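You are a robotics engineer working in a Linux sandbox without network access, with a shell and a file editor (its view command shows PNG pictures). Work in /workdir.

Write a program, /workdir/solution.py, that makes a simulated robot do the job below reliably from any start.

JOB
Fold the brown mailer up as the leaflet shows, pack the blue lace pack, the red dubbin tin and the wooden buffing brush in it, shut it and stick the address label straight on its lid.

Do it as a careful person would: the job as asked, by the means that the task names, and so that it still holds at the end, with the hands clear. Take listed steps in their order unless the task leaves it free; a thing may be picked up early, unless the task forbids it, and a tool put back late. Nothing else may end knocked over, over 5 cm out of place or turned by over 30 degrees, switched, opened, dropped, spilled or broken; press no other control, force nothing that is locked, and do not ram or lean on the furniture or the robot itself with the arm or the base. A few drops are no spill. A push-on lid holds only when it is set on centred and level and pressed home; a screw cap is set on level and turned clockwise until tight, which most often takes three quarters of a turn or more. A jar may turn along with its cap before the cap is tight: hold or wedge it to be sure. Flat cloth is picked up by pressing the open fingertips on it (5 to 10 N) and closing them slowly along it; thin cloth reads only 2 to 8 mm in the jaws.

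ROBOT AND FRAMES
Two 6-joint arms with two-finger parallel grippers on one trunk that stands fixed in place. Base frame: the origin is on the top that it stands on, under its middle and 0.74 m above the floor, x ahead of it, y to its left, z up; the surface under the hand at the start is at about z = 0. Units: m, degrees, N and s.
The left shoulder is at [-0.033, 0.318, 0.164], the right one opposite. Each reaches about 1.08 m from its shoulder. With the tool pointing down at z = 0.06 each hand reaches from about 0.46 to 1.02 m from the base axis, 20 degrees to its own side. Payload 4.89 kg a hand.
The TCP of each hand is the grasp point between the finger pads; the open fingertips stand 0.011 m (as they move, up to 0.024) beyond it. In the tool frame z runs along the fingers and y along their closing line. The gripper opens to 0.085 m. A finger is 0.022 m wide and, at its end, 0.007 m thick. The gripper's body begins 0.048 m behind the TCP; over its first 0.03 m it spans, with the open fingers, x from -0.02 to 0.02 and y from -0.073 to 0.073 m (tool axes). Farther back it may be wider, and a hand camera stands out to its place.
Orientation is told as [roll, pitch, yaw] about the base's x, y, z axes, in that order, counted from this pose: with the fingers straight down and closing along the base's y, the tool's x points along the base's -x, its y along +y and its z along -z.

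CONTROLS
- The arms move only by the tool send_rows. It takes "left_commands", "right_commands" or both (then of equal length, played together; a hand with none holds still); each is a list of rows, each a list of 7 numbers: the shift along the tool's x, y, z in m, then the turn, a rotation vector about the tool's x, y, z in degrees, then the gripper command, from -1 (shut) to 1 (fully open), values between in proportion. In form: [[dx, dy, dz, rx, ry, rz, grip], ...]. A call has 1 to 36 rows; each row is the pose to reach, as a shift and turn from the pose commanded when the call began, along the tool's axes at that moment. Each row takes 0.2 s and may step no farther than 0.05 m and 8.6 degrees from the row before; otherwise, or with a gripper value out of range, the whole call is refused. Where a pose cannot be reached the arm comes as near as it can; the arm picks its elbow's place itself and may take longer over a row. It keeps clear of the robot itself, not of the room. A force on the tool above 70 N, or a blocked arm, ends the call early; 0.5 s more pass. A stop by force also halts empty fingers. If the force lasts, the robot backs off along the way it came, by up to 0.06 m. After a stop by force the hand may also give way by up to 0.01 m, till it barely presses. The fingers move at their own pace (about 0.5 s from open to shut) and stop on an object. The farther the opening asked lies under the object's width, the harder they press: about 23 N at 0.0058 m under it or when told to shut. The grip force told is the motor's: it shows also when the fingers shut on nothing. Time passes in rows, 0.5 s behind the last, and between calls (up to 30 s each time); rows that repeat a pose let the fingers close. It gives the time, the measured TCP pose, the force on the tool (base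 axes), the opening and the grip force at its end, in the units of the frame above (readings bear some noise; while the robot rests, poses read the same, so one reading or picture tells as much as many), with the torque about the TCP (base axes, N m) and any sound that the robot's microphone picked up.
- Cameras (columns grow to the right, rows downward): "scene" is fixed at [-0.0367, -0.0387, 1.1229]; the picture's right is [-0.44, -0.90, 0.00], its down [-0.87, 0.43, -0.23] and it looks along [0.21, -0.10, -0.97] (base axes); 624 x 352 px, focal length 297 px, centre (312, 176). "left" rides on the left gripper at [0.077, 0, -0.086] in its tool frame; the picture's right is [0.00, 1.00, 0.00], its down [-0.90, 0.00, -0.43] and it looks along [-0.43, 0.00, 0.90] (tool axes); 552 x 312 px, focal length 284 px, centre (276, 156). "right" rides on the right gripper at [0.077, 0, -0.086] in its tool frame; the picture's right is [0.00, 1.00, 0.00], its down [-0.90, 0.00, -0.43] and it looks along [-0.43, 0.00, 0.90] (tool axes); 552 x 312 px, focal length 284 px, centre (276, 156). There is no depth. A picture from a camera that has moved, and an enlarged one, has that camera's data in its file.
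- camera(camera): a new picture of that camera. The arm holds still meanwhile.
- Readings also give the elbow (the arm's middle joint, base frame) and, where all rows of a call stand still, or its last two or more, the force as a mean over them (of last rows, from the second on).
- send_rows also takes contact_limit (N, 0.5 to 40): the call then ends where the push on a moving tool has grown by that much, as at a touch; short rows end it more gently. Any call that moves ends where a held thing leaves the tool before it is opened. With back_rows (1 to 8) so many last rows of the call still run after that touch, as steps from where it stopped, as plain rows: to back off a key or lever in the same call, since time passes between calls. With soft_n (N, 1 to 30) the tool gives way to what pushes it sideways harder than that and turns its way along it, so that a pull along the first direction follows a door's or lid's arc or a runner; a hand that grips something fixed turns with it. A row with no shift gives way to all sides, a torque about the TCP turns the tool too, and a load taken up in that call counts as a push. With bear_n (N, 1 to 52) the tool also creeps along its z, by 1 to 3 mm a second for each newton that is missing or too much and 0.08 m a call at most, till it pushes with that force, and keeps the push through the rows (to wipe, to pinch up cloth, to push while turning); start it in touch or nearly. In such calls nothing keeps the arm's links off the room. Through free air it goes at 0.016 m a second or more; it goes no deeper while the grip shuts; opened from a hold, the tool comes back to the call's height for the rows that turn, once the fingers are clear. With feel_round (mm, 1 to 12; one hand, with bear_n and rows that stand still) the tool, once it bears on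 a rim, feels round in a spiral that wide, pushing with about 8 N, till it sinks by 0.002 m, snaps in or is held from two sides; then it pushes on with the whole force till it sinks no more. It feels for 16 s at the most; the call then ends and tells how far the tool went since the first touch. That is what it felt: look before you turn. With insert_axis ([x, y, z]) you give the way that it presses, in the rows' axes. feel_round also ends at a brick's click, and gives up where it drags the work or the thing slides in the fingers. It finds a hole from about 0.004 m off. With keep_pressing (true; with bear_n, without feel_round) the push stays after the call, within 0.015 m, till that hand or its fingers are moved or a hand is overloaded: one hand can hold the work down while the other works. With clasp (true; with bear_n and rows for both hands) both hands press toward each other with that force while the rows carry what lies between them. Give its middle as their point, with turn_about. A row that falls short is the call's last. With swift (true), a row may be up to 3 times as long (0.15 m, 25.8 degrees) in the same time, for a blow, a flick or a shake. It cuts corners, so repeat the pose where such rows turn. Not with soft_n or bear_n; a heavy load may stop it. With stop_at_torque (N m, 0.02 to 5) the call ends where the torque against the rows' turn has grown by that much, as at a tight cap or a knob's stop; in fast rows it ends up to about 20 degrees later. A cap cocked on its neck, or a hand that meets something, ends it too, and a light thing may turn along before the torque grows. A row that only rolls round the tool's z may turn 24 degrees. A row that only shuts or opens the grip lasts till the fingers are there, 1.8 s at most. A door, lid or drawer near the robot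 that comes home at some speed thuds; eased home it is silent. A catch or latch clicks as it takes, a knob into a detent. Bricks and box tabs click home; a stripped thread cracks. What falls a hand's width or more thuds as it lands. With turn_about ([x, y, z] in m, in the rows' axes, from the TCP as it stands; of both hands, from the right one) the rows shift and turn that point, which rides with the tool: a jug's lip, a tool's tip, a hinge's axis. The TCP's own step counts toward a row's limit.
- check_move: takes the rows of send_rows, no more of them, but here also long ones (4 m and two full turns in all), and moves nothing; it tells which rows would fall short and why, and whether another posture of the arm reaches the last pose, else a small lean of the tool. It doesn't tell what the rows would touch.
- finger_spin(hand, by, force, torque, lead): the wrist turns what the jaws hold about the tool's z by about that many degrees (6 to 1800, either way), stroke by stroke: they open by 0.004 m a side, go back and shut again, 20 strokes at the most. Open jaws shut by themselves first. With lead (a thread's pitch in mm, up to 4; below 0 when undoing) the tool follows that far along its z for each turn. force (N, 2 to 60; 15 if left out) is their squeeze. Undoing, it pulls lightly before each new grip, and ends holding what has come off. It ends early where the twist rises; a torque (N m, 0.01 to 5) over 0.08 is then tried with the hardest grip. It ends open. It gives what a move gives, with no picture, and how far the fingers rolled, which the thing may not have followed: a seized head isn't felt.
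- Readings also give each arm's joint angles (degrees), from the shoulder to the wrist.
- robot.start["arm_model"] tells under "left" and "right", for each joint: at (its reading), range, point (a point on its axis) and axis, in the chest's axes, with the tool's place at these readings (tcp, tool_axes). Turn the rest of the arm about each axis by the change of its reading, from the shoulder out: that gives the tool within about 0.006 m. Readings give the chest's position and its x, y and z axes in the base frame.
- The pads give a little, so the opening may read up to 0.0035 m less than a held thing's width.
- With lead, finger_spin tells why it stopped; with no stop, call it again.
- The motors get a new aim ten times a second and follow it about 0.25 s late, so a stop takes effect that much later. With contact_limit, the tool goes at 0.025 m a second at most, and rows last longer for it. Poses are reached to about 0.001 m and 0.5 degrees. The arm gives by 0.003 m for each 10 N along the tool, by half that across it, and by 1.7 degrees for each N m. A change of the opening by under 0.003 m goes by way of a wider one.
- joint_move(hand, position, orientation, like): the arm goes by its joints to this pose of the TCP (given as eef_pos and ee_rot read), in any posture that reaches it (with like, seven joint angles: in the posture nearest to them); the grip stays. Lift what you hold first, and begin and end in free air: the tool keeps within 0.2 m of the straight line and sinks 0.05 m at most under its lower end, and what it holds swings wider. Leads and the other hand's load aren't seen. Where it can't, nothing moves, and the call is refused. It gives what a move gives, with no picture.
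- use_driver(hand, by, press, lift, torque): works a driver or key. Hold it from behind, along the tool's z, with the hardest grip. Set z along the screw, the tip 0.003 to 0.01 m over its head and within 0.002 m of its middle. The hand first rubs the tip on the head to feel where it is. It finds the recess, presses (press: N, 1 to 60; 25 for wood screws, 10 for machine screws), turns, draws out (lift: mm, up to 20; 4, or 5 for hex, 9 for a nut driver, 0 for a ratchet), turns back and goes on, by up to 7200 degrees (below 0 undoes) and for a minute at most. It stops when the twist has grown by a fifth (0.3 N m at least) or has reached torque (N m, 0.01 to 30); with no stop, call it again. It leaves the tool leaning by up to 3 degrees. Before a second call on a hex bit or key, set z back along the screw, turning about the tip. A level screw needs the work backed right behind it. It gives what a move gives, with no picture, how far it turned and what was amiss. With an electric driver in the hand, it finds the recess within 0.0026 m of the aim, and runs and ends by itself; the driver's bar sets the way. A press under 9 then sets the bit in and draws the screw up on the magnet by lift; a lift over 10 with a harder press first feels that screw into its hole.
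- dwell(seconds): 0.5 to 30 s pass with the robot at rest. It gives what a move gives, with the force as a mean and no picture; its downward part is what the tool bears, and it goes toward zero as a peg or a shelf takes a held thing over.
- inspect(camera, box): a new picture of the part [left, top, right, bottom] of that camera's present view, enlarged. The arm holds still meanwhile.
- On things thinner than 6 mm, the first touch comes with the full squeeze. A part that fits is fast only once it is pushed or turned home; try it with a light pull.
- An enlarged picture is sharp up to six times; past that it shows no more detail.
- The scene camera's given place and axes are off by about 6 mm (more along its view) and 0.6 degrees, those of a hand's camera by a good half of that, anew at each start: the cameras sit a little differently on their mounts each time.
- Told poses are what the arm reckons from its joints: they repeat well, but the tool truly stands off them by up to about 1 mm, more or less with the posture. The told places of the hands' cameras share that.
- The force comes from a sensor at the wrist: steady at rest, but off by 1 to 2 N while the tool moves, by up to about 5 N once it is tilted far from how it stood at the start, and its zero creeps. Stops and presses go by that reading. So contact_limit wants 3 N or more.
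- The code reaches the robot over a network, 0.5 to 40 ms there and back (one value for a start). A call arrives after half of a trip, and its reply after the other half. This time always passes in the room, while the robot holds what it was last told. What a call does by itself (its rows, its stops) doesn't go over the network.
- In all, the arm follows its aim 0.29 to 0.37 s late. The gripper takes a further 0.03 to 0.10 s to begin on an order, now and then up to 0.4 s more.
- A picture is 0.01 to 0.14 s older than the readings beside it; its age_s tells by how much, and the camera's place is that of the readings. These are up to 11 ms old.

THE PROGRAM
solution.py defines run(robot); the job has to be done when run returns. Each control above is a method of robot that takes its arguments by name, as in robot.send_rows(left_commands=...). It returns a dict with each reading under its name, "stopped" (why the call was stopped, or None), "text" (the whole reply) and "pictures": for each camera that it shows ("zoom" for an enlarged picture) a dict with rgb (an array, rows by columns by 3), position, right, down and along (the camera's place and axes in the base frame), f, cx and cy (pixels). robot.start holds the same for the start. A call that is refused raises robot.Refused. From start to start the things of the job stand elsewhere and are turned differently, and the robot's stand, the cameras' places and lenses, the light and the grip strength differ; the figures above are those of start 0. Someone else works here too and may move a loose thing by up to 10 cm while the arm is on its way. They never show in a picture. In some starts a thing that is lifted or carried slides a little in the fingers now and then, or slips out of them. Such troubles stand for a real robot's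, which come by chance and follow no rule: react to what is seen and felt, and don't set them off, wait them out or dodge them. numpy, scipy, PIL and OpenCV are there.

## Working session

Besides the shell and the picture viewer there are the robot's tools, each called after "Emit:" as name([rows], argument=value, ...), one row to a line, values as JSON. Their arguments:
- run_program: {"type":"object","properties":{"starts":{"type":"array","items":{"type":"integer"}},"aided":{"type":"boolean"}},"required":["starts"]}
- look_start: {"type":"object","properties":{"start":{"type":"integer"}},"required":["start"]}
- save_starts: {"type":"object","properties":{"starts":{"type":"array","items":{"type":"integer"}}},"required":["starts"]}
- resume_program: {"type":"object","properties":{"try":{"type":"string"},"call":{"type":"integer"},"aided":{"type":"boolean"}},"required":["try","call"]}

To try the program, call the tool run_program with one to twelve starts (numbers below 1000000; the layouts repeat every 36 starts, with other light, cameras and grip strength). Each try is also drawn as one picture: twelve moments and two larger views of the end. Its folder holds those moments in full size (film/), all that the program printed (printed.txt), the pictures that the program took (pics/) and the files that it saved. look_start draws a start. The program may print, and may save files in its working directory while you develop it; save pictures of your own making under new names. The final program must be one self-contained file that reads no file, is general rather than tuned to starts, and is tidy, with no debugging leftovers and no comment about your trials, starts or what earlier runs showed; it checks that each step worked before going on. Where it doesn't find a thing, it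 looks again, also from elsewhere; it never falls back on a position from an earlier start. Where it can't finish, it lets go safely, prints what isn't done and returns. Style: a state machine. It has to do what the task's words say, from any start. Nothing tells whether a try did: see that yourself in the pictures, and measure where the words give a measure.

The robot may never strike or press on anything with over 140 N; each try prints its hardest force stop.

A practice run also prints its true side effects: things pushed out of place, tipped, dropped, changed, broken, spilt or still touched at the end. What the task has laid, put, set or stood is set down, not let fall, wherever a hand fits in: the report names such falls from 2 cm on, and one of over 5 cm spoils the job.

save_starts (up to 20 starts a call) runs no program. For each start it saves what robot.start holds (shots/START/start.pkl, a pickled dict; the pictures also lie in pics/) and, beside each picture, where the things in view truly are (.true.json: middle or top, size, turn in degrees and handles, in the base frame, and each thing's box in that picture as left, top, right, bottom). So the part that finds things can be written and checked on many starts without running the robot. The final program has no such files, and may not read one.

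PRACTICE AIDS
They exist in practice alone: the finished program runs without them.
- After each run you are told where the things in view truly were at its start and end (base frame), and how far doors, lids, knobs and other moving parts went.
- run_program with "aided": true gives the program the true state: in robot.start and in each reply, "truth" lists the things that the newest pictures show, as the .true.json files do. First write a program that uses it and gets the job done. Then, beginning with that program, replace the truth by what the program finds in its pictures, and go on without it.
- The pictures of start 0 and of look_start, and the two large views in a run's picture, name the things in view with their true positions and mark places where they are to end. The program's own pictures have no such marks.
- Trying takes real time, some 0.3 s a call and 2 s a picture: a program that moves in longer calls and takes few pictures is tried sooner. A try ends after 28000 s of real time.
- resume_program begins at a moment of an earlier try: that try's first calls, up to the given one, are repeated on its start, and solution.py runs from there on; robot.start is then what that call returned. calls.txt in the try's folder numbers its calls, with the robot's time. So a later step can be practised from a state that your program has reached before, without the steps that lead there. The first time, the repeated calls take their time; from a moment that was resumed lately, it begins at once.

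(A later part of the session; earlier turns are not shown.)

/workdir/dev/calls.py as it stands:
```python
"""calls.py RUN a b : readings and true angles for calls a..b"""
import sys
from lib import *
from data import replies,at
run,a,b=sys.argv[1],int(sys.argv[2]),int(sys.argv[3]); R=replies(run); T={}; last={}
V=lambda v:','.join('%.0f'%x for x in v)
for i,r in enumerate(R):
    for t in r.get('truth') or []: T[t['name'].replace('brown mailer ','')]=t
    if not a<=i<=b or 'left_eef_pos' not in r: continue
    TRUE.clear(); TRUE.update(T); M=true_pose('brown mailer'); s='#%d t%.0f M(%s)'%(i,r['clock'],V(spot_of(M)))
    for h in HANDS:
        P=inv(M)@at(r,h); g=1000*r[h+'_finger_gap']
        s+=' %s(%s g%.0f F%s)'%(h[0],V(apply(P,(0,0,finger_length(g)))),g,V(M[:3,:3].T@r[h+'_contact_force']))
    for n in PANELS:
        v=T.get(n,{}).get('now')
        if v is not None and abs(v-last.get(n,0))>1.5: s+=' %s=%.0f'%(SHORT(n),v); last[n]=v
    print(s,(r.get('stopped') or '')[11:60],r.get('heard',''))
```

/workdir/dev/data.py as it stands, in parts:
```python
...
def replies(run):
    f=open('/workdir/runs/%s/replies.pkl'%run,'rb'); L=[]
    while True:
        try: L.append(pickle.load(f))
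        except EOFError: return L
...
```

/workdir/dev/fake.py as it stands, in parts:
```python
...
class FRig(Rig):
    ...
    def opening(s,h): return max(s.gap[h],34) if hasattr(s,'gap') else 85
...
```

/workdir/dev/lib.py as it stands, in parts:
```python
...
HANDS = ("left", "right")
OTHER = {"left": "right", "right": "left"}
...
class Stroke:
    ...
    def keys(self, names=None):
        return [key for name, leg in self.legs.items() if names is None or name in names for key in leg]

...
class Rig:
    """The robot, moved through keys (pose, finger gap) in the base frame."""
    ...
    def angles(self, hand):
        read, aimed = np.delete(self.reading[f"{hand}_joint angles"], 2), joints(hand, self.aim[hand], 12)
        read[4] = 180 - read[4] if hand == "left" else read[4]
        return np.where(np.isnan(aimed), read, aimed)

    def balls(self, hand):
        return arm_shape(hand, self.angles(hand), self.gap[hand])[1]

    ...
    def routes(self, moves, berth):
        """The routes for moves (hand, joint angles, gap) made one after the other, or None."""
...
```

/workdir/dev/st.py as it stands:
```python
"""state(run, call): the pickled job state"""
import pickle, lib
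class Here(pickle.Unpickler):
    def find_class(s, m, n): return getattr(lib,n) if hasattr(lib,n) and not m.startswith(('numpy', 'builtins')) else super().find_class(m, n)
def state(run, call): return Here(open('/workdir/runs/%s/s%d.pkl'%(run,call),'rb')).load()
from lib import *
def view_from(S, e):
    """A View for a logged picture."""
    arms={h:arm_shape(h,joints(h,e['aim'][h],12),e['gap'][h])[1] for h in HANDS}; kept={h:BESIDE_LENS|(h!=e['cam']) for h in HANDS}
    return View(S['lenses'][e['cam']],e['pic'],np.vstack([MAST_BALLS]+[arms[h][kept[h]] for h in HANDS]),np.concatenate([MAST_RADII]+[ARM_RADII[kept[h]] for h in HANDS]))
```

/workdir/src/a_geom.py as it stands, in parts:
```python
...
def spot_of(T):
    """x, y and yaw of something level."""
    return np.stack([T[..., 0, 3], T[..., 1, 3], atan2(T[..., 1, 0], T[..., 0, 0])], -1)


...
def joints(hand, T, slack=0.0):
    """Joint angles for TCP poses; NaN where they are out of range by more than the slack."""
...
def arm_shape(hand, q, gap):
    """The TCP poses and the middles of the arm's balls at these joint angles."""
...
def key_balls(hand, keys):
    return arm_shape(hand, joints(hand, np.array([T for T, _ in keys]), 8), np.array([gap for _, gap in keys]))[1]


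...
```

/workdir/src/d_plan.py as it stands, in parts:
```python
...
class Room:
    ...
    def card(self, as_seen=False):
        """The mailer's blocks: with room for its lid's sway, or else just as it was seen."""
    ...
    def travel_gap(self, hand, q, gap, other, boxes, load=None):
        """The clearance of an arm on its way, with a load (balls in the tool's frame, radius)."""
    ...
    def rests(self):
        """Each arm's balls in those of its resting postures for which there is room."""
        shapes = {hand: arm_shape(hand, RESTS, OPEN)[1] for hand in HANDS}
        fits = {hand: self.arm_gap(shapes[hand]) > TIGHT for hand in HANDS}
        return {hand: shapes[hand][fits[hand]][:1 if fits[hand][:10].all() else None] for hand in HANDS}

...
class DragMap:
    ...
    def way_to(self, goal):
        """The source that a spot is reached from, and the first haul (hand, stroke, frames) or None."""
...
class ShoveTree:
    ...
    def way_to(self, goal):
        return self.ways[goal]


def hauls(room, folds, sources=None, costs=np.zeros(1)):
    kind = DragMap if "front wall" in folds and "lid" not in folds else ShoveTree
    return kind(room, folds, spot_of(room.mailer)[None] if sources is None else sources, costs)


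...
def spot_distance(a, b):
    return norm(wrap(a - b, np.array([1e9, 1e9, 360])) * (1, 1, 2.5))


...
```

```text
truly, parts that move: brown mailer right inner wall turns from 90 (shut) to 0 (open) degrees: 0 at the start, 0 to 109.6 on the way, 93 at the end; brown mailer left front ear turns from 90 (shut) to 0 (open) degrees: -0 at the start, -31.2 to 90 on the way, 89.6 at the end; brown mailer right wall top turns from 90 (shut) to 0 (open) degrees: 0 at the start, 0 to 98.6 on the way, 86.5 at the end; brown mailer left inner wall turns from 90 (shut) to 0 (open) degrees: 0 at the start, 0 to 110.1 on the way, 91.8 at the end; brown mailer left wall top turns from 90 (shut) to 0 (open) degrees: 0 at the start, -0.1 to 98.4 on the way, 87.7 at the end; brown mailer right back ear turns from 90 (shut) to 0 (open) degrees: 0 at the start, -33.9 to 90 on the way, 89.5 at the end; brown mailer right outer wall turns from 90 (shut) to 0 (open) degrees: -0 at the start, -0.1 to 90.3 on the way, 89.7 at the end; brown mailer right lid wing turns from 90 (shut) to 0 (open) degrees: 0 at the start, 0 to 157.4 on the way, 90.8 at the end
drag: the mailer has moved
pick: the lace pack is not between the fingers
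verify: the step 'pack' did not work
pick: the lace pack is not between the fingers
verify: the step 'pack' did not work
peel: the feeder has moved
peel: the feeder has moved
peel: the feeder has moved
peel: the feeder has moved
peel: the feeder has moved
peel: the feeder has moved
peel: the feeder has moved
peel: the feeder has moved
Not done: stick the label on; press the label down
t952 calls 573 pics 239 cpu 189

start 196: the program ran to its end; ended at 784 s after 480 calls; force stops 0; side effects: none; picture: runs/088_start196/film.png
truly, at the start (base frame, m): brown mailer middle [0.224, 0.304, 0.002], turned 119.0 degrees; blue lace pack middle [0.148, 0.81, 0.018], turned 156.0 degrees; brown mailer inside top [0.22, 0.302, 0.003], turned 119.0 degrees; red dubbin tin middle [0.113, 0.727, 0.018], turned 152.0 degrees; wooden buffing brush middle [0.087, 0.641, 0.019], turned 163.0 degrees; address label middle [0.211, -0.099, 0.075], turned 101.0 degrees; goods board middle [0.117, 0.725, 0.005], turned 160.0 degrees; brown mailer left inner wall middle [0.332, 0.107, 0.002], turned to 0.0 degrees (shut 90.0, open 0.0); brown mailer left wall top middle [0.312, 0.143, 0.002], turned to 0.0 degrees (shut 90.0, open 0.0); brown mailer left outer wall middle [0.292, 0.18, 0.002], turned to -0.0 degrees (shut 90.0, open 0.0); brown mailer left front ear middle [0.369, 0.24, 0.002], turned to -0.0 degrees (shut 90.0, open 0.0); label feeder middle [0.175, -0.106, 0.038], turned 101.0 degrees; brown mailer right front ear middle [0.247, 0.462, 0.002], turned to -0.0 degrees (shut 90.0, open 0.0); brown mailer left back ear middle [0.2, 0.147, 0.002], turned to 0.0 degrees (shut 90.0, open 0.0)
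truly, at the end (base frame, m): address label middle [0.337, 0.088, 0.078], turned -5.0 degrees; brown mailer lid middle [0.321, 0.088, 0.076], turned to 92.2 degrees (shut 90.0, open 0.0); brown mailer right wall top middle [0.421, 0.077, 0.079], turned to 86.6 degrees (shut 90.0, open 0.0); brown mailer left wall top middle [0.221, 0.096, 0.079], turned to 87.7 degrees (shut 90.0, open 0.0); brown mailer back wall middle [0.327, 0.145, 0.04], turned to 90.1 degrees (shut 90.0, open 0.0); brown mailer right lid wing middle [0.413, 0.081, 0.047], turned to 89.4 degrees (shut 90.0, open 0.0); brown mailer tuck flap middle [0.316, 0.031, 0.039], turned to 87.2 degrees (shut 90.0, open 0.0); brown mailer front wall middle [0.315, 0.023, 0.04], turned to 83.9 degrees (shut 90.0, open 0.0); brown mailer right inner wall middle [0.417, 0.077, 0.041], turned to 92.9 degrees (shut 90.0, open 0.0); brown mailer right outer wall middle [0.424, 0.076, 0.04], turned to 89.7 degrees (shut 90.0, open 0.0); brown mailer right front ear middle [0.417, 0.04, 0.041], turned to 89.5 degrees (shut 90.0, open 0.0); brown mailer left lid wing middle [0.229, 0.098, 0.047], turned to 89.5 degrees (shut 90.0, open 0.0); brown mailer left inner wall middle [0.225, 0.095, 0.041], turned to 91.7 degrees (shut 90.0, open 0.0); brown mailer left outer wall middle [0.218, 0.096, 0.04], turned to 89.6 degrees (shut 90.0, open 0.0); brown mailer left front ear middle [0.218, 0.059, 0.041], turned to 89.5 degrees (shut 90.0, open 0.0); label feeder middle [0.175, -0.105, 0.038], turned 101.0 degrees
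truly, parts that move: brown mailer left inner wall turns from 90 (shut) to 0 (open) degrees: 0 at the start, 0 to 110.3 on the way, 91.7 at the end; brown mailer left wall top turns from 90 (shut) to 0 (open) degrees: 0 at the start, 0 to 96.6 on the way, 87.7 at the end; brown mailer left outer wall turns from 90 (shut) to 0 (open) degrees: -0 at the start, -0 to 90.3 on the way, 89.6 at the end; brown mailer left front ear turns from 90 (shut) to 0 (open) degrees: -0 at the start, -29.4 to 89.6 on the way, 89.5 at the end; brown mailer right front ear turns from 90 (shut) to 0 (open) degrees: -0 at the start, -29.4 to 90 on the way, 89.5 at the end; brown mailer left back ear turns from 90 (shut) to 0 (open) degrees: 0 at the start, -32.7 to 89.6 on the way, 89.5 at the end; brown mailer front wall turns from 90 (shut) to 0 (open) degrees: 0 at the start, 0 to 147.7 on the way, 83.9 at the end; brown mailer back wall turns from 90 (shut) to 0 (open) degrees: -0 at the start, -0.5 to 149.3 on the way, 90.1 at the end
The parcel is packed, shut and labelled.
t784 calls 480 pics 179 cpu 112

start 197: the program ran to its end; ended at 989 s after 593 calls; force stops 0; side effects: none; picture: runs/088_start197/film.png
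truly, at the start (base frame, m): brown mailer middle [0.232, 0.3, 0.002], turned 63.0 degrees; blue lace pack middle [0.109, 0.738, 0.018], turned -97.0 degrees; brown mailer inside top [0.228, 0.302, 0.003], turned 63.0 degrees; red dubbin tin middle [0.199, 0.727, 0.018], turned -101.0 degrees; wooden buffing brush middle [0.289, 0.727, 0.019], turned -90.0 degrees; address label middle [0.203, -0.062, 0.075], turned 68.0 degrees; brown mailer left front ear middle [0.26, 0.144, 0.002], turned to -0.0 degrees (shut 90.0, open 0.0); goods board middle [0.199, 0.732, 0.005], turned -93.0 degrees; label feeder middle [0.168, -0.049, 0.038], turned 68.0 degrees; brown mailer front wall middle [0.318, 0.256, 0.002], turned to 0.0 degrees (shut 90.0, open 0.0); brown mailer left outer wall middle [0.167, 0.174, 0.002], turned to -0.0 degrees (shut 90.0, open 0.0); brown mailer left wall top middle [0.148, 0.136, 0.002], turned to 0.0 degrees (shut 90.0, open 0.0); brown mailer left inner wall middle [0.13, 0.099, 0.002], turned to 0.0 degrees (shut 90.0, open 0.0); brown mailer right front ear middle [0.375, 0.369, 0.002], turned to -0.0 degrees (shut 90.0, open 0.0)
truly, at the end (base frame, m): address label middle [0.341, 0.132, 0.078], turned 14.0 degrees; brown mailer lid middle [0.327, 0.126, 0.076], turned to 91.3 degrees (shut 90.0, open 0.0); brown mailer right wall top middle [0.424, 0.15, 0.079], turned to 87.3 degrees (shut 90.0, open 0.0); brown mailer left wall top middle [0.23, 0.101, 0.079], turned to 89.3 degrees (shut 90.0, open 0.0); brown mailer right lid wing middle [0.415, 0.15, 0.047], turned to 92.6 degrees (shut 90.0, open 0.0); brown mailer back wall middle [0.313, 0.182, 0.04], turned to 91.0 degrees (shut 90.0, open 0.0); brown mailer tuck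 flap middle [0.341, 0.071, 0.039], turned to 88.4 degrees (shut 90.0, open 0.0); brown mailer front wall middle [0.342, 0.068, 0.04], turned to 89.3 degrees (shut 90.0, open 0.0); brown mailer right inner wall middle [0.421, 0.149, 0.041], turned to 92.1 degrees (shut 90.0, open 0.0); brown mailer right outer wall middle [0.428, 0.151, 0.04], turned to 89.7 degrees (shut 90.0, open 0.0); brown mailer left lid wing middle [0.238, 0.105, 0.047], turned to 90.3 degrees (shut 90.0, open 0.0); brown mailer right front ear middle [0.432, 0.118, 0.039], turned to 89.5 degrees (shut 90.0, open 0.0); brown mailer left inner wall middle [0.234, 0.102, 0.041], turned to 90.2 degrees (shut 90.0, open 0.0); brown mailer left outer wall middle [0.227, 0.1, 0.04], turned to 89.7 degrees (shut 90.0, open 0.0); label feeder middle [0.168, -0.049, 0.038], turned 68.0 degrees
truly, parts that move: brown mailer left front ear turns from 90 (shut) to 0 (open) degrees: -0 at the start, -29.6 to 89.7 on the way, 89.5 at the end; brown mailer front wall turns from 90 (shut) to 0 (open) degrees: 0 at the start, 0 to 147.7 on the way, 89.3 at the end; brown mailer left outer wall turns from 90 (shut) to 0 (open) degrees: -0 at the start, -0 to 90.3 on the way, 89.7 at the end; brown mailer left wall top turns from 90 (shut) to 0 (open) degrees: 0 at the start, -0.2 to 97.9 on the way, 89.3 at the end; brown mailer left inner wall turns from 90 (shut) to 0 (open) degrees: 0 at the start, 0 to 99.7 on the way, 90.2 at the end; brown mailer right front ear turns from 90 (shut) to 0 (open) degrees: -0 at the start, -29.6 to 90 on the way, 89.5 at the end; brown mailer right outer wall turns from 90 (shut) to 0 (open) degrees: -0 at the start, -0.2 to 90.3 on the way, 89.7 at the end; brown mailer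 right wall top turns from 90 (shut) to 0 (open) degrees: 0 at the start, -0.9 to 96.7 on the way, 87.3 at the end
pick: the buffing brush is not between the fingers
verify: the step 'pack' did not work
pick: the buffing brush is not between the fingers
verify: the step 'pack' did not work
verify: the step 'wing' did not work
verify: the step 'wing' did not work
The parcel is packed, shut and labelled.
t989 calls 593 pics 232 cpu 151

start 200: the program ran to its end; ended at 894 s after 525 calls; force stops 0; side effects: none; picture: runs/088_start200/film.png
truly, at the start (base frame, m): brown mailer middle [0.259, 0.375, 0.002], turned 101.0 degrees; blue lace pack middle [0.206, 0.73, 0.018], turned 80.0 degrees; brown mailer inside top [0.255, 0.375, 0.003], turned 101.0 degrees; red dubbin tin middle [0.117, 0.744, 0.018], turned 76.0 degrees; wooden buffing brush middle [0.027, 0.749, 0.019], turned 87.0 degrees; address label middle [0.184, -0.078, 0.075], turned 105.0 degrees; goods board middle [0.117, 0.739, 0.005], turned 84.0 degrees; brown mailer right inner wall middle [0.218, 0.597, 0.002], turned to 0.0 degrees (shut 90.0, open 0.0); brown mailer left inner wall middle [0.3, 0.154, 0.002], turned to 0.0 degrees (shut 90.0, open 0.0); brown mailer right wall top middle [0.225, 0.556, 0.002], turned to 0.0 degrees (shut 90.0, open 0.0); brown mailer left wall top middle [0.293, 0.195, 0.002], turned to 0.0 degrees (shut 90.0, open 0.0); brown mailer left front ear middle [0.377, 0.269, 0.002], turned to -0.0 degrees (shut 90.0, open 0.0); brown mailer right outer wall middle [0.233, 0.515, 0.002], turned to -0.0 degrees (shut 90.0, open 0.0); brown mailer left outer wall middle [0.285, 0.236, 0.002], turned to -0.0 degrees (shut 90.0,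 open 0.0); brown mailer right back ear middle [0.141, 0.482, 0.002], turned to 0.0 degrees (shut 90.0, open 0.0); brown mailer right front ear middle [0.33, 0.517, 0.002], turned to -0.0 degrees (shut 90.0, open 0.0)
truly, at the end (base frame, m): address label middle [0.303, 0.117, 0.078], turned 45.0 degrees; brown mailer lid middle [0.295, 0.105, 0.076], turned to 91.3 degrees (shut 90.0, open 0.0); brown mailer right wall top middle [0.366, 0.176, 0.079], turned to 87.3 degrees (shut 90.0, open 0.0); brown mailer left wall top middle [0.224, 0.034, 0.079], turned to 86.4 degrees (shut 90.0, open 0.0); brown mailer right lid wing middle [0.357, 0.17, 0.047], turned to 93.2 degrees (shut 90.0, open 0.0); brown mailer back wall middle [0.254, 0.146, 0.04], turned to 91.0 degrees (shut 90.0, open 0.0); brown mailer tuck flap middle [0.335, 0.065, 0.039], turned to 88.4 degrees (shut 90.0, open 0.0); brown mailer front wall middle [0.337, 0.063, 0.04], turned to 89.3 degrees (shut 90.0, open 0.0); brown mailer right inner wall middle [0.363, 0.173, 0.041], turned to 92.2 degrees (shut 90.0, open 0.0); brown mailer right outer wall middle [0.368, 0.178, 0.04], turned to 89.7 degrees (shut 90.0, open 0.0); brown mailer left lid wing middle [0.228, 0.041, 0.047], turned to 89.4 degrees (shut 90.0, open 0.0); brown mailer left inner wall middle [0.226, 0.037, 0.041], turned to 93.1 degrees (shut 90.0, open 0.0); brown mailer left outer wall middle [0.221, 0.032, 0.04], turned to 89.7 degrees (shut 90.0, open 0.0); brown mailer left front ear middle [0.247, 0.011, 0.039], turned to 89.5 degrees (shut 90.0, open 0.0); label feeder middle [0.148, -0.087, 0.038], turned 106.0 degrees
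truly, parts that move: brown mailer right inner wall turns from 90 (shut) to 0 (open) degrees: 0 at the start, 0 to 101.7 on the way, 92.2 at the end; brown mailer left inner wall turns from 90 (shut) to 0 (open) degrees: 0 at the start, 0 to 109.7 on the way, 93.1 at the end; brown mailer right wall top turns from 90 (shut) to 0 (open) degrees: 0 at the start, -0.8 to 94.6 on the way, 87.3 at the end; brown mailer left wall top turns from 90 (shut) to 0 (open) degrees: 0 at the start, 0 to 95.1 on the way, 86.4 at the end; brown mailer left front ear turns from 90 (shut) to 0 (open) degrees: -0 at the start, -27.9 to 89.6 on the way, 89.5 at the end; brown mailer right outer wall turns from 90 (shut) to 0 (open) degrees: -0 at the start, -0.1 to 90.3 on the way, 89.7 at the end; brown mailer left outer wall turns from 90 (shut) to 0 (open) degrees: -0 at the start, -0 to 90.3 on the way, 89.7 at the end; brown mailer right back ear turns from 90 (shut) to 0 (open) degrees: 0 at the start, -35.5 to 90 on the way, 89.5 at the end
verify: the step 'wing' did not work
The parcel is packed, shut and labelled.
t894 calls 525 pics 200 cpu 183

start 209: the program ran to its end; ended at 237 s after 110 calls; force stops 0; side effects: none; picture: runs/088_start209/film.png
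truly, at the start (base frame, m): brown mailer middle [0.268, 0.35, 0.002], turned 112.0 degrees; blue lace pack middle [0.104, 0.72, 0.018], turned 34.0 degrees; brown mailer inside top [0.264, 0.348, 0.003], turned 112.0 degrees; red dubbin tin middle [0.052, 0.794, 0.018], turned 30.0 degrees; wooden buffing brush middle [-0.008, 0.861, 0.019], turned 41.0 degrees; address label middle [0.209, 0.026, 0.075], turned 82.0 degrees; brown mailer left inner wall middle [0.352, 0.141, 0.002], turned to 0.0 degrees (shut 90.0, open 0.0); brown mailer left wall top middle [0.337, 0.179, 0.002], turned to 0.0 degrees (shut 90.0, open 0.0); label feeder middle [0.172, 0.031, 0.038], turned 82.0 degrees; brown mailer left outer wall middle [0.321, 0.218, 0.002], turned to -0.0 degrees (shut 90.0, open 0.0); brown mailer right inner wall middle [0.183, 0.558, 0.002], turned to 0.0 degrees (shut 90.0, open 0.0); goods board middle [0.048, 0.791, 0.005], turned 38.0 degrees; brown mailer left back ear middle [0.226, 0.196, 0.002], turned to 0.0 degrees (shut 90.0, open 0.0); brown mailer left front ear middle [0.404, 0.269, 0.002], turned to -0.0 degrees (shut 90.0, open 0.0); brown mailer right wall top middle [0.198, 0.52, 0.002], turned to 0.0 degrees (shut 90.0, open 0.0); brown mailer right front ear middle [0.309, 0.503, 0.002], turned to -0.0 degrees (shut 90.0, open 0.0)
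truly, at the end (base frame, m): blue lace pack middle [0.104, 0.72, 0.018], turned 34.0 degrees; red dubbin tin middle [0.052, 0.794, 0.018], turned 30.0 degrees; wooden buffing brush middle [-0.008, 0.861, 0.019], turned 41.0 degrees; address label middle [0.209, 0.026, 0.075], turned 82.0 degrees
truly, parts that move: brown mailer left inner wall turns from 90 (shut) to 0 (open) degrees: 0 at the start, 0 to 0 on the way, -0 at the end; brown mailer left wall top turns from 90 (shut) to 0 (open) degrees: 0 at the start, 0 to 0 on the way, -0 at the end; brown mailer left outer wall turns from 90 (shut) to 0 (open) degrees: -0 at the start, -0.5 to 0.1 on the way, -0.5 at the end; brown mailer right inner wall turns from 90 (shut) to 0 (open) degrees: 0 at the start, -0.1 to 0 on the way, -0.1 at the end; brown mailer left back ear turns from 90 (shut) to 0 (open) degrees: 0 at the start, 0 to 0.1 on the way, 0.1 at the end; brown mailer left front ear turns from 90 (shut) to 0 (open) degrees: -0 at the start, -37.2 to -0 on the way, -17.5 at the end; brown mailer right wall top turns from 90 (shut) to 0 (open) degrees: 0 at the start, -0.2 to 0 on the way, -0.2 at the end; brown mailer right front ear turns from 90 (shut) to 0 (open) degrees: -0 at the start, -37.2 to -0 on the way, -17.5 at the end
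drag: the arm stopped: row 1 (row 1: joint 6 at its end (1 is at the shoulder); short by 0.019 m and 8.0 degrees)
plan: the mailer is nowhere to be seen
Not done: fold up the left side; fold up the right side; pack the lace pack; pack the dubbin tin; pack the buffing brush; shut the mailer; stick the label on; press the label down
t237 calls 110 pics 51 cpu 54

start 211: the program ran to its end; ended at 261 s after 100 calls; force stops 0; side effects: none; picture: runs/088_start211/film.png
truly, at the start (base frame, m): brown mailer middle [0.223, 0.353, 0.002], turned 111.0 degrees; blue lace pack middle [0.135, 0.667, 0.018], turned 15.0 degrees; brown mailer inside top [0.219, 0.352, 0.003], turned 111.0 degrees; address label middle [0.215, 0.005, 0.075], turned 111.0 degrees; goods board middle [0.105, 0.752, 0.005], turned 19.0 degrees; brown mailer left inner wall middle [0.302, 0.142, 0.002], turned to 0.0 degrees (shut 90.0, open 0.0); brown mailer left wall top middle [0.288, 0.181, 0.002], turned to 0.0 degrees (shut 90.0, open 0.0); brown mailer right inner wall middle [0.144, 0.564, 0.002], turned to 0.0 degrees (shut 90.0, open 0.0); brown mailer left front ear middle [0.358, 0.268, 0.002], turned to -0.0 degrees (shut 90.0, open 0.0); brown mailer right front ear middle [0.269, 0.505, 0.002], turned to -0.0 degrees (shut 90.0, open 0.0); brown mailer right wall top middle [0.159, 0.525, 0.002], turned to 0.0 degrees (shut 90.0, open 0.0); brown mailer left outer wall middle [0.273, 0.22, 0.002], turned to -0.0 degrees (shut 90.0, open 0.0); label feeder middle [0.181, -0.008, 0.038], turned 111.0 degrees; brown mailer right outer wall middle [0.173, 0.486, 0.002], turned to -0.0 degrees (shut 90.0, open 0.0); brown mailer left back ear middle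 [0.177, 0.201, 0.002], turned to 0.0 degrees (shut 90.0, open 0.0); brown mailer front wall middle [0.314, 0.387, 0.002], turned to 0.0 degrees (shut 90.0, open 0.0)
truly, at the end (base frame, m): brown mailer middle [0.348, 0.341, 0.002], turned -159.0 degrees; blue lace pack middle [0.135, 0.667, 0.018], turned 15.0 degrees; brown mailer inside top [0.349, 0.337, 0.003], turned -159.0 degrees; wooden buffing brush middle [0.076, 0.837, 0.019], turned 22.0 degrees; address label middle [0.215, 0.005, 0.075], turned 111.0 degrees; brown mailer front wall middle [0.325, 0.4, 0.04], turned to 82.8 degrees (shut 90.0, open 0.0); brown mailer right back ear middle [0.264, 0.206, 0.002], turned to 0.2 degrees (shut 90.0, open 0.0); brown mailer right front ear middle [0.205, 0.363, 0.038], turned to -15.9 degrees (shut 90.0, open 0.0); brown mailer right wall top middle [0.176, 0.276, 0.002], turned to 0.0 degrees (shut 90.0, open 0.0); brown mailer right outer wall middle [0.215, 0.29, 0.002], turned to -0.1 degrees (shut 90.0, open 0.0); brown mailer right inner wall middle [0.138, 0.261, 0.002], turned to 0.0 degrees (shut 90.0, open 0.0); brown mailer back wall middle [0.383, 0.25, 0.002], turned to -0.0 degrees (shut 90.0, open 0.0); brown mailer left front ear middle [0.44, 0.452, 0.037], turned to -15.9 degrees (shut 90.0, open 0.0); brown mailer right lid wing middle [0.303, 0.118, 0.002], turned to 0.2 degrees (shut 90.0, open 0.0); brown mailer left back ear middle [0.5, 0.296, 0.002], turned to 0.1 degrees (shut 90.0, open 0.0); brown mailer left outer wall middle [0.481, 0.391, 0.001], turned to -0.3 degrees (shut 90.0, open 0.0)
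truly, parts that move: brown mailer left inner wall turns from 90 (shut) to 0 (open) degrees: 0 at the start, 0 to 0.1 on the way, 0 at the end; brown mailer left wall top turns from 90 (shut) to 0 (open) degrees: 0 at the start, -0.1 to 0 on the way, -0.1 at the end; brown mailer right inner wall turns from 90 (shut) to 0 (open) degrees: 0 at the start, 0 to 0 on the way, 0 at the end; brown mailer left front ear turns from 90 (shut) to 0 (open) degrees: -0 at the start, -34.3 to -0 on the way, -15.9 at the end; brown mailer right front ear turns from 90 (shut) to 0 (open) degrees: -0 at the start, -34.3 to -0 on the way, -15.9 at the end; brown mailer right wall top turns from 90 (shut) to 0 (open) degrees: 0 at the start, 0 to 0 on the way, 0 at the end; brown mailer left outer wall turns from 90 (shut) to 0 (open) degrees: -0 at the start, -0.3 to 0.1 on the way, -0.3 at the end; brown mailer right outer wall turns from 90 (shut) to 0 (open) degrees: -0 at the start, -0.1 to 0.1 on the way, -0.1 at the end
drag: the arm stopped: row 1 (row 1: joint 6 at its end (1 is at the shoulder); short by 0.02 m and 7.0 degrees)
drag: the arms find no clear way
drag: the arms find no clear way
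drag: the arms find no clear way
drag: the arms find no clear way
drag: the arms find no clear way
drag: the arms find no clear way
drag: the arms find no clear way
Not done: fold up the left side; fold up the right side; pack the lace pack; pack the dubbin tin; pack the buffing brush; shut the mailer; stick the label on; press the label down
t231 calls 100 pics 45 cpu 393

start 212: the program ran to its end; ended at 905 s after 535 calls; force stops 0; side effects: none; picture: runs/088_start212/film.png
truly, at the start (base frame, m): brown mailer middle [0.123, 0.218, 0.002], turned 108.0 degrees; blue lace pack middle [0.246, 0.621, 0.018], turned 79.0 degrees; brown mailer inside top [0.119, 0.217, 0.003], turned 108.0 degrees; red dubbin tin middle [0.157, 0.637, 0.018], turned 75.0 degrees; wooden buffing brush middle [0.067, 0.643, 0.019], turned 86.0 degrees; address label middle [0.136, -0.132, 0.075], turned 95.0 degrees; brown mailer left front ear middle [0.253, 0.126, 0.002], turned to -0.0 degrees (shut 90.0, open 0.0); goods board middle [0.157, 0.632, 0.005], turned 83.0 degrees; brown mailer left inner wall middle [0.191, 0.003, 0.002], turned to 0.0 degrees (shut 90.0, open 0.0); brown mailer left wall top middle [0.178, 0.043, 0.002], turned to 0.0 degrees (shut 90.0, open 0.0); brown mailer front wall middle [0.216, 0.247, 0.002], turned to 0.0 degrees (shut 90.0, open 0.0); brown mailer left outer wall middle [0.166, 0.083, 0.002], turned to -0.0 degrees (shut 90.0, open 0.0)
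truly, at the end (base frame, m): address label middle [0.267, 0.087, 0.078], turned 37.0 degrees; brown mailer lid middle [0.258, 0.077, 0.076], turned to 91.3 degrees (shut 90.0, open 0.0); brown mailer right wall top middle [0.338, 0.137, 0.079], turned to 90.5 degrees (shut 90.0, open 0.0); brown mailer left wall top middle [0.178, 0.016, 0.079], turned to 88.5 degrees (shut 90.0, open 0.0); brown mailer right lid wing middle [0.329, 0.132, 0.047], turned to 93.3 degrees (shut 90.0, open 0.0); brown mailer back wall middle [0.223, 0.123, 0.04], turned to 91.0 degrees (shut 90.0, open 0.0); brown mailer tuck flap middle [0.292, 0.031, 0.039], turned to 88.4 degrees (shut 90.0, open 0.0); brown mailer front wall middle [0.294, 0.029, 0.04], turned to 89.2 degrees (shut 90.0, open 0.0); brown mailer right inner wall middle [0.335, 0.134, 0.041], turned to 89.0 degrees (shut 90.0, open 0.0); brown mailer right outer wall middle [0.341, 0.139, 0.04], turned to 89.7 degrees (shut 90.0, open 0.0); brown mailer left lid wing middle [0.183, 0.023, 0.047], turned to 90.0 degrees (shut 90.0, open 0.0); brown mailer left inner wall middle [0.181, 0.019, 0.041], turned to 90.9 degrees (shut 90.0, open 0.0); brown mailer left outer wall middle [0.175, 0.014, 0.04], turned to 89.7 degrees (shut 90.0, open 0.0); label feeder middle [0.099, -0.135, 0.038], turned 95.0 degrees
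truly, parts that move: brown mailer left front ear turns from 90 (shut) to 0 (open) degrees: -0 at the start, -36.3 to 90 on the way, 89.5 at the end; brown mailer left inner wall turns from 90 (shut) to 0 (open) degrees: 0 at the start, 0 to 109.9 on the way, 90.9 at the end; brown mailer left wall top turns from 90 (shut) to 0 (open) degrees: 0 at the start, 0 to 97 on the way, 88.5 at the end; brown mailer front wall turns from 90 (shut) to 0 (open) degrees: 0 at the start, 0 to 149.2 on the way, 89.2 at the end; brown mailer left outer wall turns from 90 (shut) to 0 (open) degrees: -0 at the start, -0.1 to 90.3 on the way, 89.7 at the end; brown mailer right front ear turns from 90 (shut) to 0 (open) degrees: -0 at the start, -42.3 to 90 on the way, 89.5 at the end; brown mailer right outer wall turns from 90 (shut) to 0 (open) degrees: -0 at the start, -0.1 to 90.3 on the way, 89.7 at the end; brown mailer left back ear turns from 90 (shut) to 0 (open) degrees: 0 at the start, -33.8 to 90 on the way, 89.5 at the end
verify: the step 'wing' did not work
The parcel is packed, shut and labelled.
t905 calls 535 pics 204 cpu 140
```

```bash
cd /workdir
cd runs; for r in 209 211; do cut -c1-210 088_start$r/trace.txt | grep -v recover | sed -n 2,16p; done; grep "peel" 088_start195/trace.txt | cut -c1-150 | head -3; grep -v "recover\|stop:" 088_start207/trace.txt | sed -n '/wing/,$p' | cut -c1-170 | head -24; sed -n '/^SHOULDER/,$p' ../src/a_geom.py | sed -n '1,75p'
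```

```text
#35 t71 plan @267,349,112 p0 c33
#35 t71 front_wall l p4 c0
#55 t143 verify fw=88 rfe=-18 lfe=-18/10 p3 c0
#58 t143 plan @268,351,112 p0 c3
#58 t143 drag l> to 268,351,-80 !!Cramped: the arm stopped: row 1 (row 1: joint 6 at its end (1 is at the shoulder); short by 0.019 m and 8.0 degrees) [move/send/go_on/move/send] p2 c0
   #74 heard thud, thud
#68 t165 plan !!Lost: the mailer is nowhere to be seen [find_mailer/find] @268,350,112 ERR(-460,-182,149) p22 c6
#110 t237 finish ERR(-460,-182,149) p0 c0
#40 t82 plan @223,353,111 p0 c33
#40 t82 drag r_ to 261,317,111 p2 c0
#51 t129 plan @254,325,112 p3 c0
   #73 stop: stopped in row 3 (left hand): the held thing left the tool; the commanded pose is now the 
#54 t129 front_wall l ERR(-2,-1,0) p4 c1
#76 t173 verify fw=88 rfe=-16 lfe=-16 p3 c0
#79 t173 plan @253,326,112 p0 c3
#79 t173 drag l> to 273,346,-80 !!Cramped: the arm stopped: row 1 (row 1: joint 6 at its end (1 is at the shoulder); short by 0.02 m and 7.0 degrees) [move/send/go_on/move/send] p2 c0
#89 t194 plan @347,340,-159 p4 c48
#94 t198 drag r> to 267,240,-63 !!Cramped: the arms find no clear way [travel] p0 c0
#94 t198 plan @348,340,-159 p3 c49
#98 t231 drag r> to 268,240,-63 !!Cramped: the arms find no clear way [travel] p0 c0
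#98 t231 plan @348,340,-159 p2 c46
#100 t231 drag r> to 268,240,-63 !!Cramped: the arms find no clear way [travel] p0 c0
#100 t231 plan @348,340,-159 p0 c47
#510 t877 peel r !!Moved: the feeder has moved [] p3 c1
#517 t882 peel r !!Moved: the feeder has moved [check_feeder] p3 c0
#526 t898 peel r !!Moved: the feeder has moved [check_feeder] p3 c0
#362 t744 wing l p4 c0
#378 t774 verify ERR(-1,3,-1) bw=91 rlw=0 llw=91 p4 c1
#384 t780 plan @471,295,-99 ERR(-1,2,-1) p1 c0
#385 t780 wing r p4 c0
#400 t809 verify rlw=91 p4 c1
#406 t817 plan @471,295,-98 p2 c3
#408 t817 drag r> to 491,275,-122 p2 c0
#418 t837 plan @490,275,-122 p2 c0
#420 t837 shut l !!Moved: the mailer has moved [begin/check_mailer] ERR(-4,-10,-6) p3 c0
#425 t846 plan @498,267,-117 p0 c19
#425 t846 shut l ERR(8,8,-4) p4 c0
#455 t910 verify l=76/89 tf=99/90 rwt=93 riw=86 p2 c0
#457 t910 plan @499,278,-112 p0 c4
#457 t910 drag l@ to 518,267,-123 p2 c0
#464 t925 plan @523,264,-124 p2 c1
#466 t925 peel l p4 c0
#477 t941 stick l ERR(3,-2,0) p2 c0
#488 t963 verify !!Trouble: the step 'label' did not work [] ERR(3,-2,0) 18,2,-0 t10 p2 c1
#492 t969 plan @525,264,-124 p1 c12
#493 t969 drag l@ to 542,253,-124 p2 c0
#500 t992 plan @547,250,-124 p2 c1
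#502 t992 peel l !!Moved: the feeder has moved [] p5 c2
#511 t1004 plan @546,251,-123 p2 c10
#514 t1008 peel l !!Moved: the feeder has moved [check_feeder] p4 c1
SHOULDER = np.array([60.0, -420.0, 164.0])  # the left arm mirrors the right one
UPPER_ARM, FOREARM, WRIST_ASIDE, WRIST, HAND = 425.0, 392.0, 134.0, 100.0, 242.0
JOINT_RANGE = np.array([[-165, 165], [-60, 108], [18, 160], [-60, 200], [18, 162], [-171, 171]], float)

# The arm as a chain of balls (radius, place), from its foot to its fingertips.
ARM = ([(66, dict(shoulder=1, up=d)) for d in (-120, -50, 15)]
       + [(60, dict(shoulder=1, aside=d)) for d in (80, 155)]
       + [(52, dict(shoulder=1, aside=138, upper=d)) for d in (75, 145, 215, 285, 355)]
       + [(57, dict(elbow=1, aside=d)) for d in (140, 80, 15)]
       + [(42, dict(elbow=1, fore=d)) for d in (60, 115, 170, 225, 280, 335)]
       + [(r, dict(wrist=1, aside=d)) for r, d in ((56, -147), (52, -100), (45, -50))]
       + [(42, dict(wrist=1, ahead=d)) for d in (-8, 45)]
       + [(r, dict(tcp=1, x=x, z=z)) for r, x, z in
          ((42, 0, -262), (42, 0, -235), (41, 0, -205), (40, 0, -175), (40, 0, -140), (39, 0, -105), (34, 0, -72),
           (20, 81, -94), (13, 55, -110), (24, -42, -93))]
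       + [ball for s in (1, -1) for ball in
          ((21, dict(tcp=1, y=43 * s, pad=0.24 * s, z=-66)), (22, dict(tcp=1, y=30 * s, pad=0.56 * s, z=-35)),
           (16, dict(tcp=1, y=8 * s, pad=s, tip=1, z=-32)), (12, dict(tcp=1, y=3 * s, pad=s, tip=1, z=-11)))])
ARM_RADII = np.float32([radius for radius, _ in ARM])
WARY_RADII = ARM_RADII + np.repeat(np.float32([36, 10, 22, 36, 24, 8, 0, 3, 0]), (1, 2, 7, 1, 2, 7, 2, 4, 16))
TRUNK, FOREARM_BALLS = slice(0, 10), slice(13, 20)
MOVING, LINKS, WRIST_ON, GRIPPER = slice(3, None), slice(3, 28), slice(19, None), slice(28, None)


def finger_length(gap):
    """How far the fingertips stand beyond the TCP at this opening."""
    return 24.2 - 57 * (0.996 - np.sqrt(1 - (np.asarray(gap) / 114 - 0.0906) ** 2))


def tool(tip, camera, lean=0.0, toward=0.0, gap=0.0):
    """The TCP pose with the fingertips at tip, the camera on the side of the
    heading `camera`, and the hand leaning toward the heading `toward`."""
    axes = rot(heading(toward + 90), lean) @ rot(Z, camera - 180) @ DOWN
    return pose(np.asarray(tip, float) - finger_length(gap) * axes[:, 2], axes)


def joints(hand, T, slack=0.0):
    """Joint angles for TCP poses; NaN where they are out of range by more than the slack."""
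    if hand == "left":
        T = FLIP_Y @ T @ FLIP_Y
    wrist = T[..., :3, 3] - HAND * T[..., :3, 2] - SHOULDER
    with np.errstate(invalid="ignore"):
        out = np.sqrt(wrist[..., 0] ** 2 + wrist[..., 1] ** 2 - WRIST_ASIDE ** 2)
        q1 = wrap(atan2(wrist[..., 1], wrist[..., 0]) - atan2(WRIST_ASIDE, out))
        axes = rot(Z, -q1) @ T[..., :3, :3]
        q5 = np.degrees(np.arccos(-axes[..., 1, 2]))
        pitch = atan2(-axes[..., 0, 2], -axes[..., 2, 2])
        r, h = out - WRIST * cos(pitch), wrist[..., 2] + WRIST * sin(pitch)
        q3 = np.degrees(np.arccos((r * r + h * h - UPPER_ARM ** 2 - FOREARM ** 2) / (2 * UPPER_ARM * FOREARM)))
        q2 = atan2(r, h) - atan2(FOREARM * sin(q3), UPPER_ARM + FOREARM * cos(q3))
        roll = np.swapaxes(rot(Y, pitch) @ rot(X, q5 - 90) @ DOWN, -1, -2) @ axes
        q = np.stack([q1, q2, q3, wrap(q2 + q3 - pitch - 100) + 100, q5, atan2(roll[..., 1, 0], roll[..., 0, 0])], -1)
        within = ((q > JOINT_RANGE[:, 0] - slack) & (q < JOINT_RANGE[:, 1] + slack)).all(-1) & (out > 70 - 5 * slack)
    return np.where(within[..., None], q, np.nan)


def outreach(q):
    """How far the wrist is out from the shoulder's axis. Over that axis the robot loses track of the posture."""
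    return UPPER_ARM * sin(q[..., 1]) + FOREARM * sin(q[..., 1] + q[..., 2]) + WRIST * cos(q[..., 1] + q[..., 2] - q[..., 3])


def arm_shape(hand, q, gap):
    """The TCP poses and the middles of the arm's balls at these joint angles."""
    swing = rot(Z, q[..., 0])
    aside = swing @ Y
    upper, fore = swing @ rot(Y, q[..., 1]) @ Z, swing @ rot(Y, q[..., 1] + q[..., 2]) @ Z
    pitched = swing @ rot(Y, q[..., 1] + q[..., 2] - q[..., 3])
    ahead = pitched @ X
    axes = pitched @ rot(X, q[..., 4] - 90) @ DOWN @ rot(Z, q[..., 5])
    elbow = SHOULDER + UPPER_ARM * upper + 7 * aside
    wrist = elbow + FOREARM * fore + 127 * aside
    tcp = wrist + WRIST * ahead + HAND * axes[..., 2]
    half, tip = np.asarray(gap)[..., None] / 2, finger_length(gap)[..., None]
    x, y, z = np.moveaxis(axes, -1, 0)
    parts = dict(shoulder=SHOULDER, elbow=elbow, wrist=wrist, tcp=tcp, up=Z, aside=aside, upper=upper, fore=fore,
```

```bash
cd /workdir/dev; sed -n '/^def joint_line/,$p' ../src/d_plan.py; cat > /tmp/t7.py <<'E'
from data import *
from st import *
run='088_start211'; S=state(run,98); room=S['room']; R=replies(run)
r=[x for x in R[:99] if 'left_eef_pos' in x][-1]
class Rb: start=r
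rig=Rig(Rb,room); rig.aim=S['aim']; rig.gap=S['gap']
for h in HANDS: print(h,rig.angles(h).round(),rig.aim[h][:3,3].round(),rig.gap[h],rig.opening(h),room.travel_gap(h,rig.angles(h),rig.gap[h],rig.balls(OTHER[h]),room.card()),room.travel_gap(h,rig.angles(h),rig.gap[h],rig.balls(OTHER[h]),[]))
E
python - < /tmp/t7.py; python calls.py 088_start211 83 92 | cut -c1-200;  python calls.py 088_start209 63 74 | cut -c1-200
```

```text
def joint_line(a, b):
    return np.linspace(a, b, int((np.abs(b - a) / (2, 2, 2, 4, 4, 7)).max()) + 2)


def find_route(gap_at, start, goal, berth):
    """Joint angles from start to goal that keep clear, or None. Two trees are grown toward each other."""
    ends = np.array([start, goal])
    end_gaps = gap_at(ends)
    scale = np.array([1, 1, 1, 0.6, 0.6, 0.25])

    def clear_part(a, b):
        line = joint_line(a, b)
        wanted = np.minimum((end_gaps - 2 + berth / 44 * norm((line[:, None] - ends) * scale)).min(1), berth)
        return line[:np.argmin(np.append(gap_at(line) >= wanted, False))]

    def joined(a, b):
        return len(clear_part(a, b)) == len(joint_line(a, b))

    def grow(tree, target):
        branch = min(tree, key=lambda each: norm((each[-1] - target) * scale))
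        part = clear_part(branch[-1], target)
        if len(part) > 1:
            tree.append(branch + [part[-1]])
        return len(part) > 1

    chance = np.random.default_rng(0)
    trees = [[start]], [[goal]]
    for attempt in range(250):
        if joined(trees[0][-1][-1], trees[1][-1][-1]):
            break
        spread = min(10 + attempt / 2, 50) * chance.normal(size=6)
        target = np.clip(start + chance.uniform() * (goal - start) + spread - (0, 10, 5, 0, 0, 0), *JOINT_RANGE.T)
        if grow(trees[attempt % 2], target):
            grow(trees[1 - attempt % 2], trees[attempt % 2][-1][-1])
    else:
        return None
    corners = trees[0][-1] + trees[1][-1][::-1]
    route = np.vstack([joint_line(a, b) for a, b in zip(corners, corners[1:])])
    for _ in range(60 * (len(corners) > 2)):
        i, j = np.sort(chance.integers(len(route), size=2))
        if joined(route[i], route[j]):
            route = np.vstack([route[:i], joint_line(route[i], route[j]), route[j + 1:]])
    return route
left [ 23. -40. 127.  87.  90. 123.] [206. 212. 269.] 85.0 85.1 28.416900634765625 28.416900634765625
right [ 55.  36.  54.  95. 101. 115.] [355. 305. 282.] 85.0 85.1 28.416900634765625 28.416900634765625
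#84 t185 M(252,327,112) l(62,-58,53 g60 F1,0,0) r(-351,67,328 g0 F1,0,1) fw=88 rfe=-16 lfe=-16  
#85 t187 M(251,326,112) l(62,-59,47 g3 F0,0,0) r(-351,65,328 g0 F1,-0,0) fw=90  
#86 t191 M(349,338,-159) l(61,-60,47 g3 F-0,-1,0) r(155,328,328 g0 F-0,-1,-0)  
#87 t192 M(348,338,-159) l(62,-59,47 g3 F0,0,0) r(154,328,328 g0 F-0,-1,-0)  
#88 t193 M(348,338,-159) l(62,-59,47 g19 F0,-0,0) r(154,328,328 g0 F-0,-1,0) fw=88  
#89 t194 M(348,341,-159) l(56,-76,68 g19 F0,0,0) r(155,331,328 g0 F-0,-1,0) fw=83  
#63 t156 M(267,350,112) l(64,-60,54 g60 F-0,0,-0) r(-368,90,328 g0 F-0,-0,-0) fw=88 rfe=-18 lfe=-18  
#64 t157 M(267,350,112) l(64,-60,48 g3 F-0,0,1) r(-368,90,328 g0 F0,-0,-0) fw=90  
#65 t162 M(367,401,-148) l(64,-60,48 g3 F1,-0,-0) r(264,337,328 g0 F-0,-0,-0)  
#66 t162 M(366,402,-148) l(64,-59,48 g3 F1,-0,0) r(264,339,328 g0 F-0,-0,-0)  
#67 t164 M(367,403,-147) l(64,-60,48 g19 F1,-1,0) r(271,334,328 g0 F-1,0,-0) fw=87  
#68 t165 M(367,416,-147) l(60,-66,69 g19 F0,0,0) r(278,345,328 g0 F-0,-0,-0) fw=80 row=-2  
#72 t168 M(451,418,-135) l(178,-45,258 g85 F1,-0,-2) r(405,222,328 g0 F-0,-0,-0)  
#74 t172 M(745,218,-37) l(-381,-461,341 g85 F1,0,0) r(-192,-449,328 g0 F-0,0,-0)  thud, thud
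```

```bash
cd /workdir/dev; grep -n -A6 "^RESTS" ../src/a_geom.py; cat >> /tmp/t7.py <<'E'
import time
S=state(run,94); room=S['room']; rig.room=room; room.tight-=4; print(room.tight)
reach=hauls(room,room.folds); k=spot_distance(reach.spots,np.array([267,240,-63])).argmin()
hand,stroke,frames=reach.way_to(k)[1]; over,gap=stroke.keys()[0]; keys=[(f@over,gap) for f in frames]
print(hand,spot_of(frames).round()[[0,-1]],joints(hand,keys[0][0],4).round(),joints(hand,frames[0]@stroke.legs['come'][-1][0],4).round())
kb=key_balls(hand,keys); print(kb.shape,np.isnan(kb).any((1,2)))
rs=rig.rests(OTHER[hand],kb); print([r[1].round() for r in rs[:4]])
q=joints(hand,keys[0][0],4)
for rest in rs[:2]:
    print(room.travel_gap(hand,q,gap,arm_shape(*rest)[1],room.card()), [rig.routes([rest],b) is not None for b in (22,5)])
E
OMP_NUM_THREADS=1 python - < /tmp/t7.py | tail -n +3
```

```text
239:RESTS = np.array([(swing, *bend, 90, 0) for swing in range(-140, 101, 20) for bend in ((-21, 106, 85), (-5, 94, 89))], float)
240-FAR_OFF = np.full((len(ARM), 3), 3000, np.float32)
241-FEET = {"left": SHOULDER[:2] * (1, -1), "right": SHOULDER[:2]}
6.0
right [[ 347.  340. -159.]
 [ 267.  240.  -63.]] [nan nan nan nan nan nan] [60. 69. 20. 90. 90. 39.]
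(10, 42, 3) [ True  True  True False False False False False False False]
[]
```

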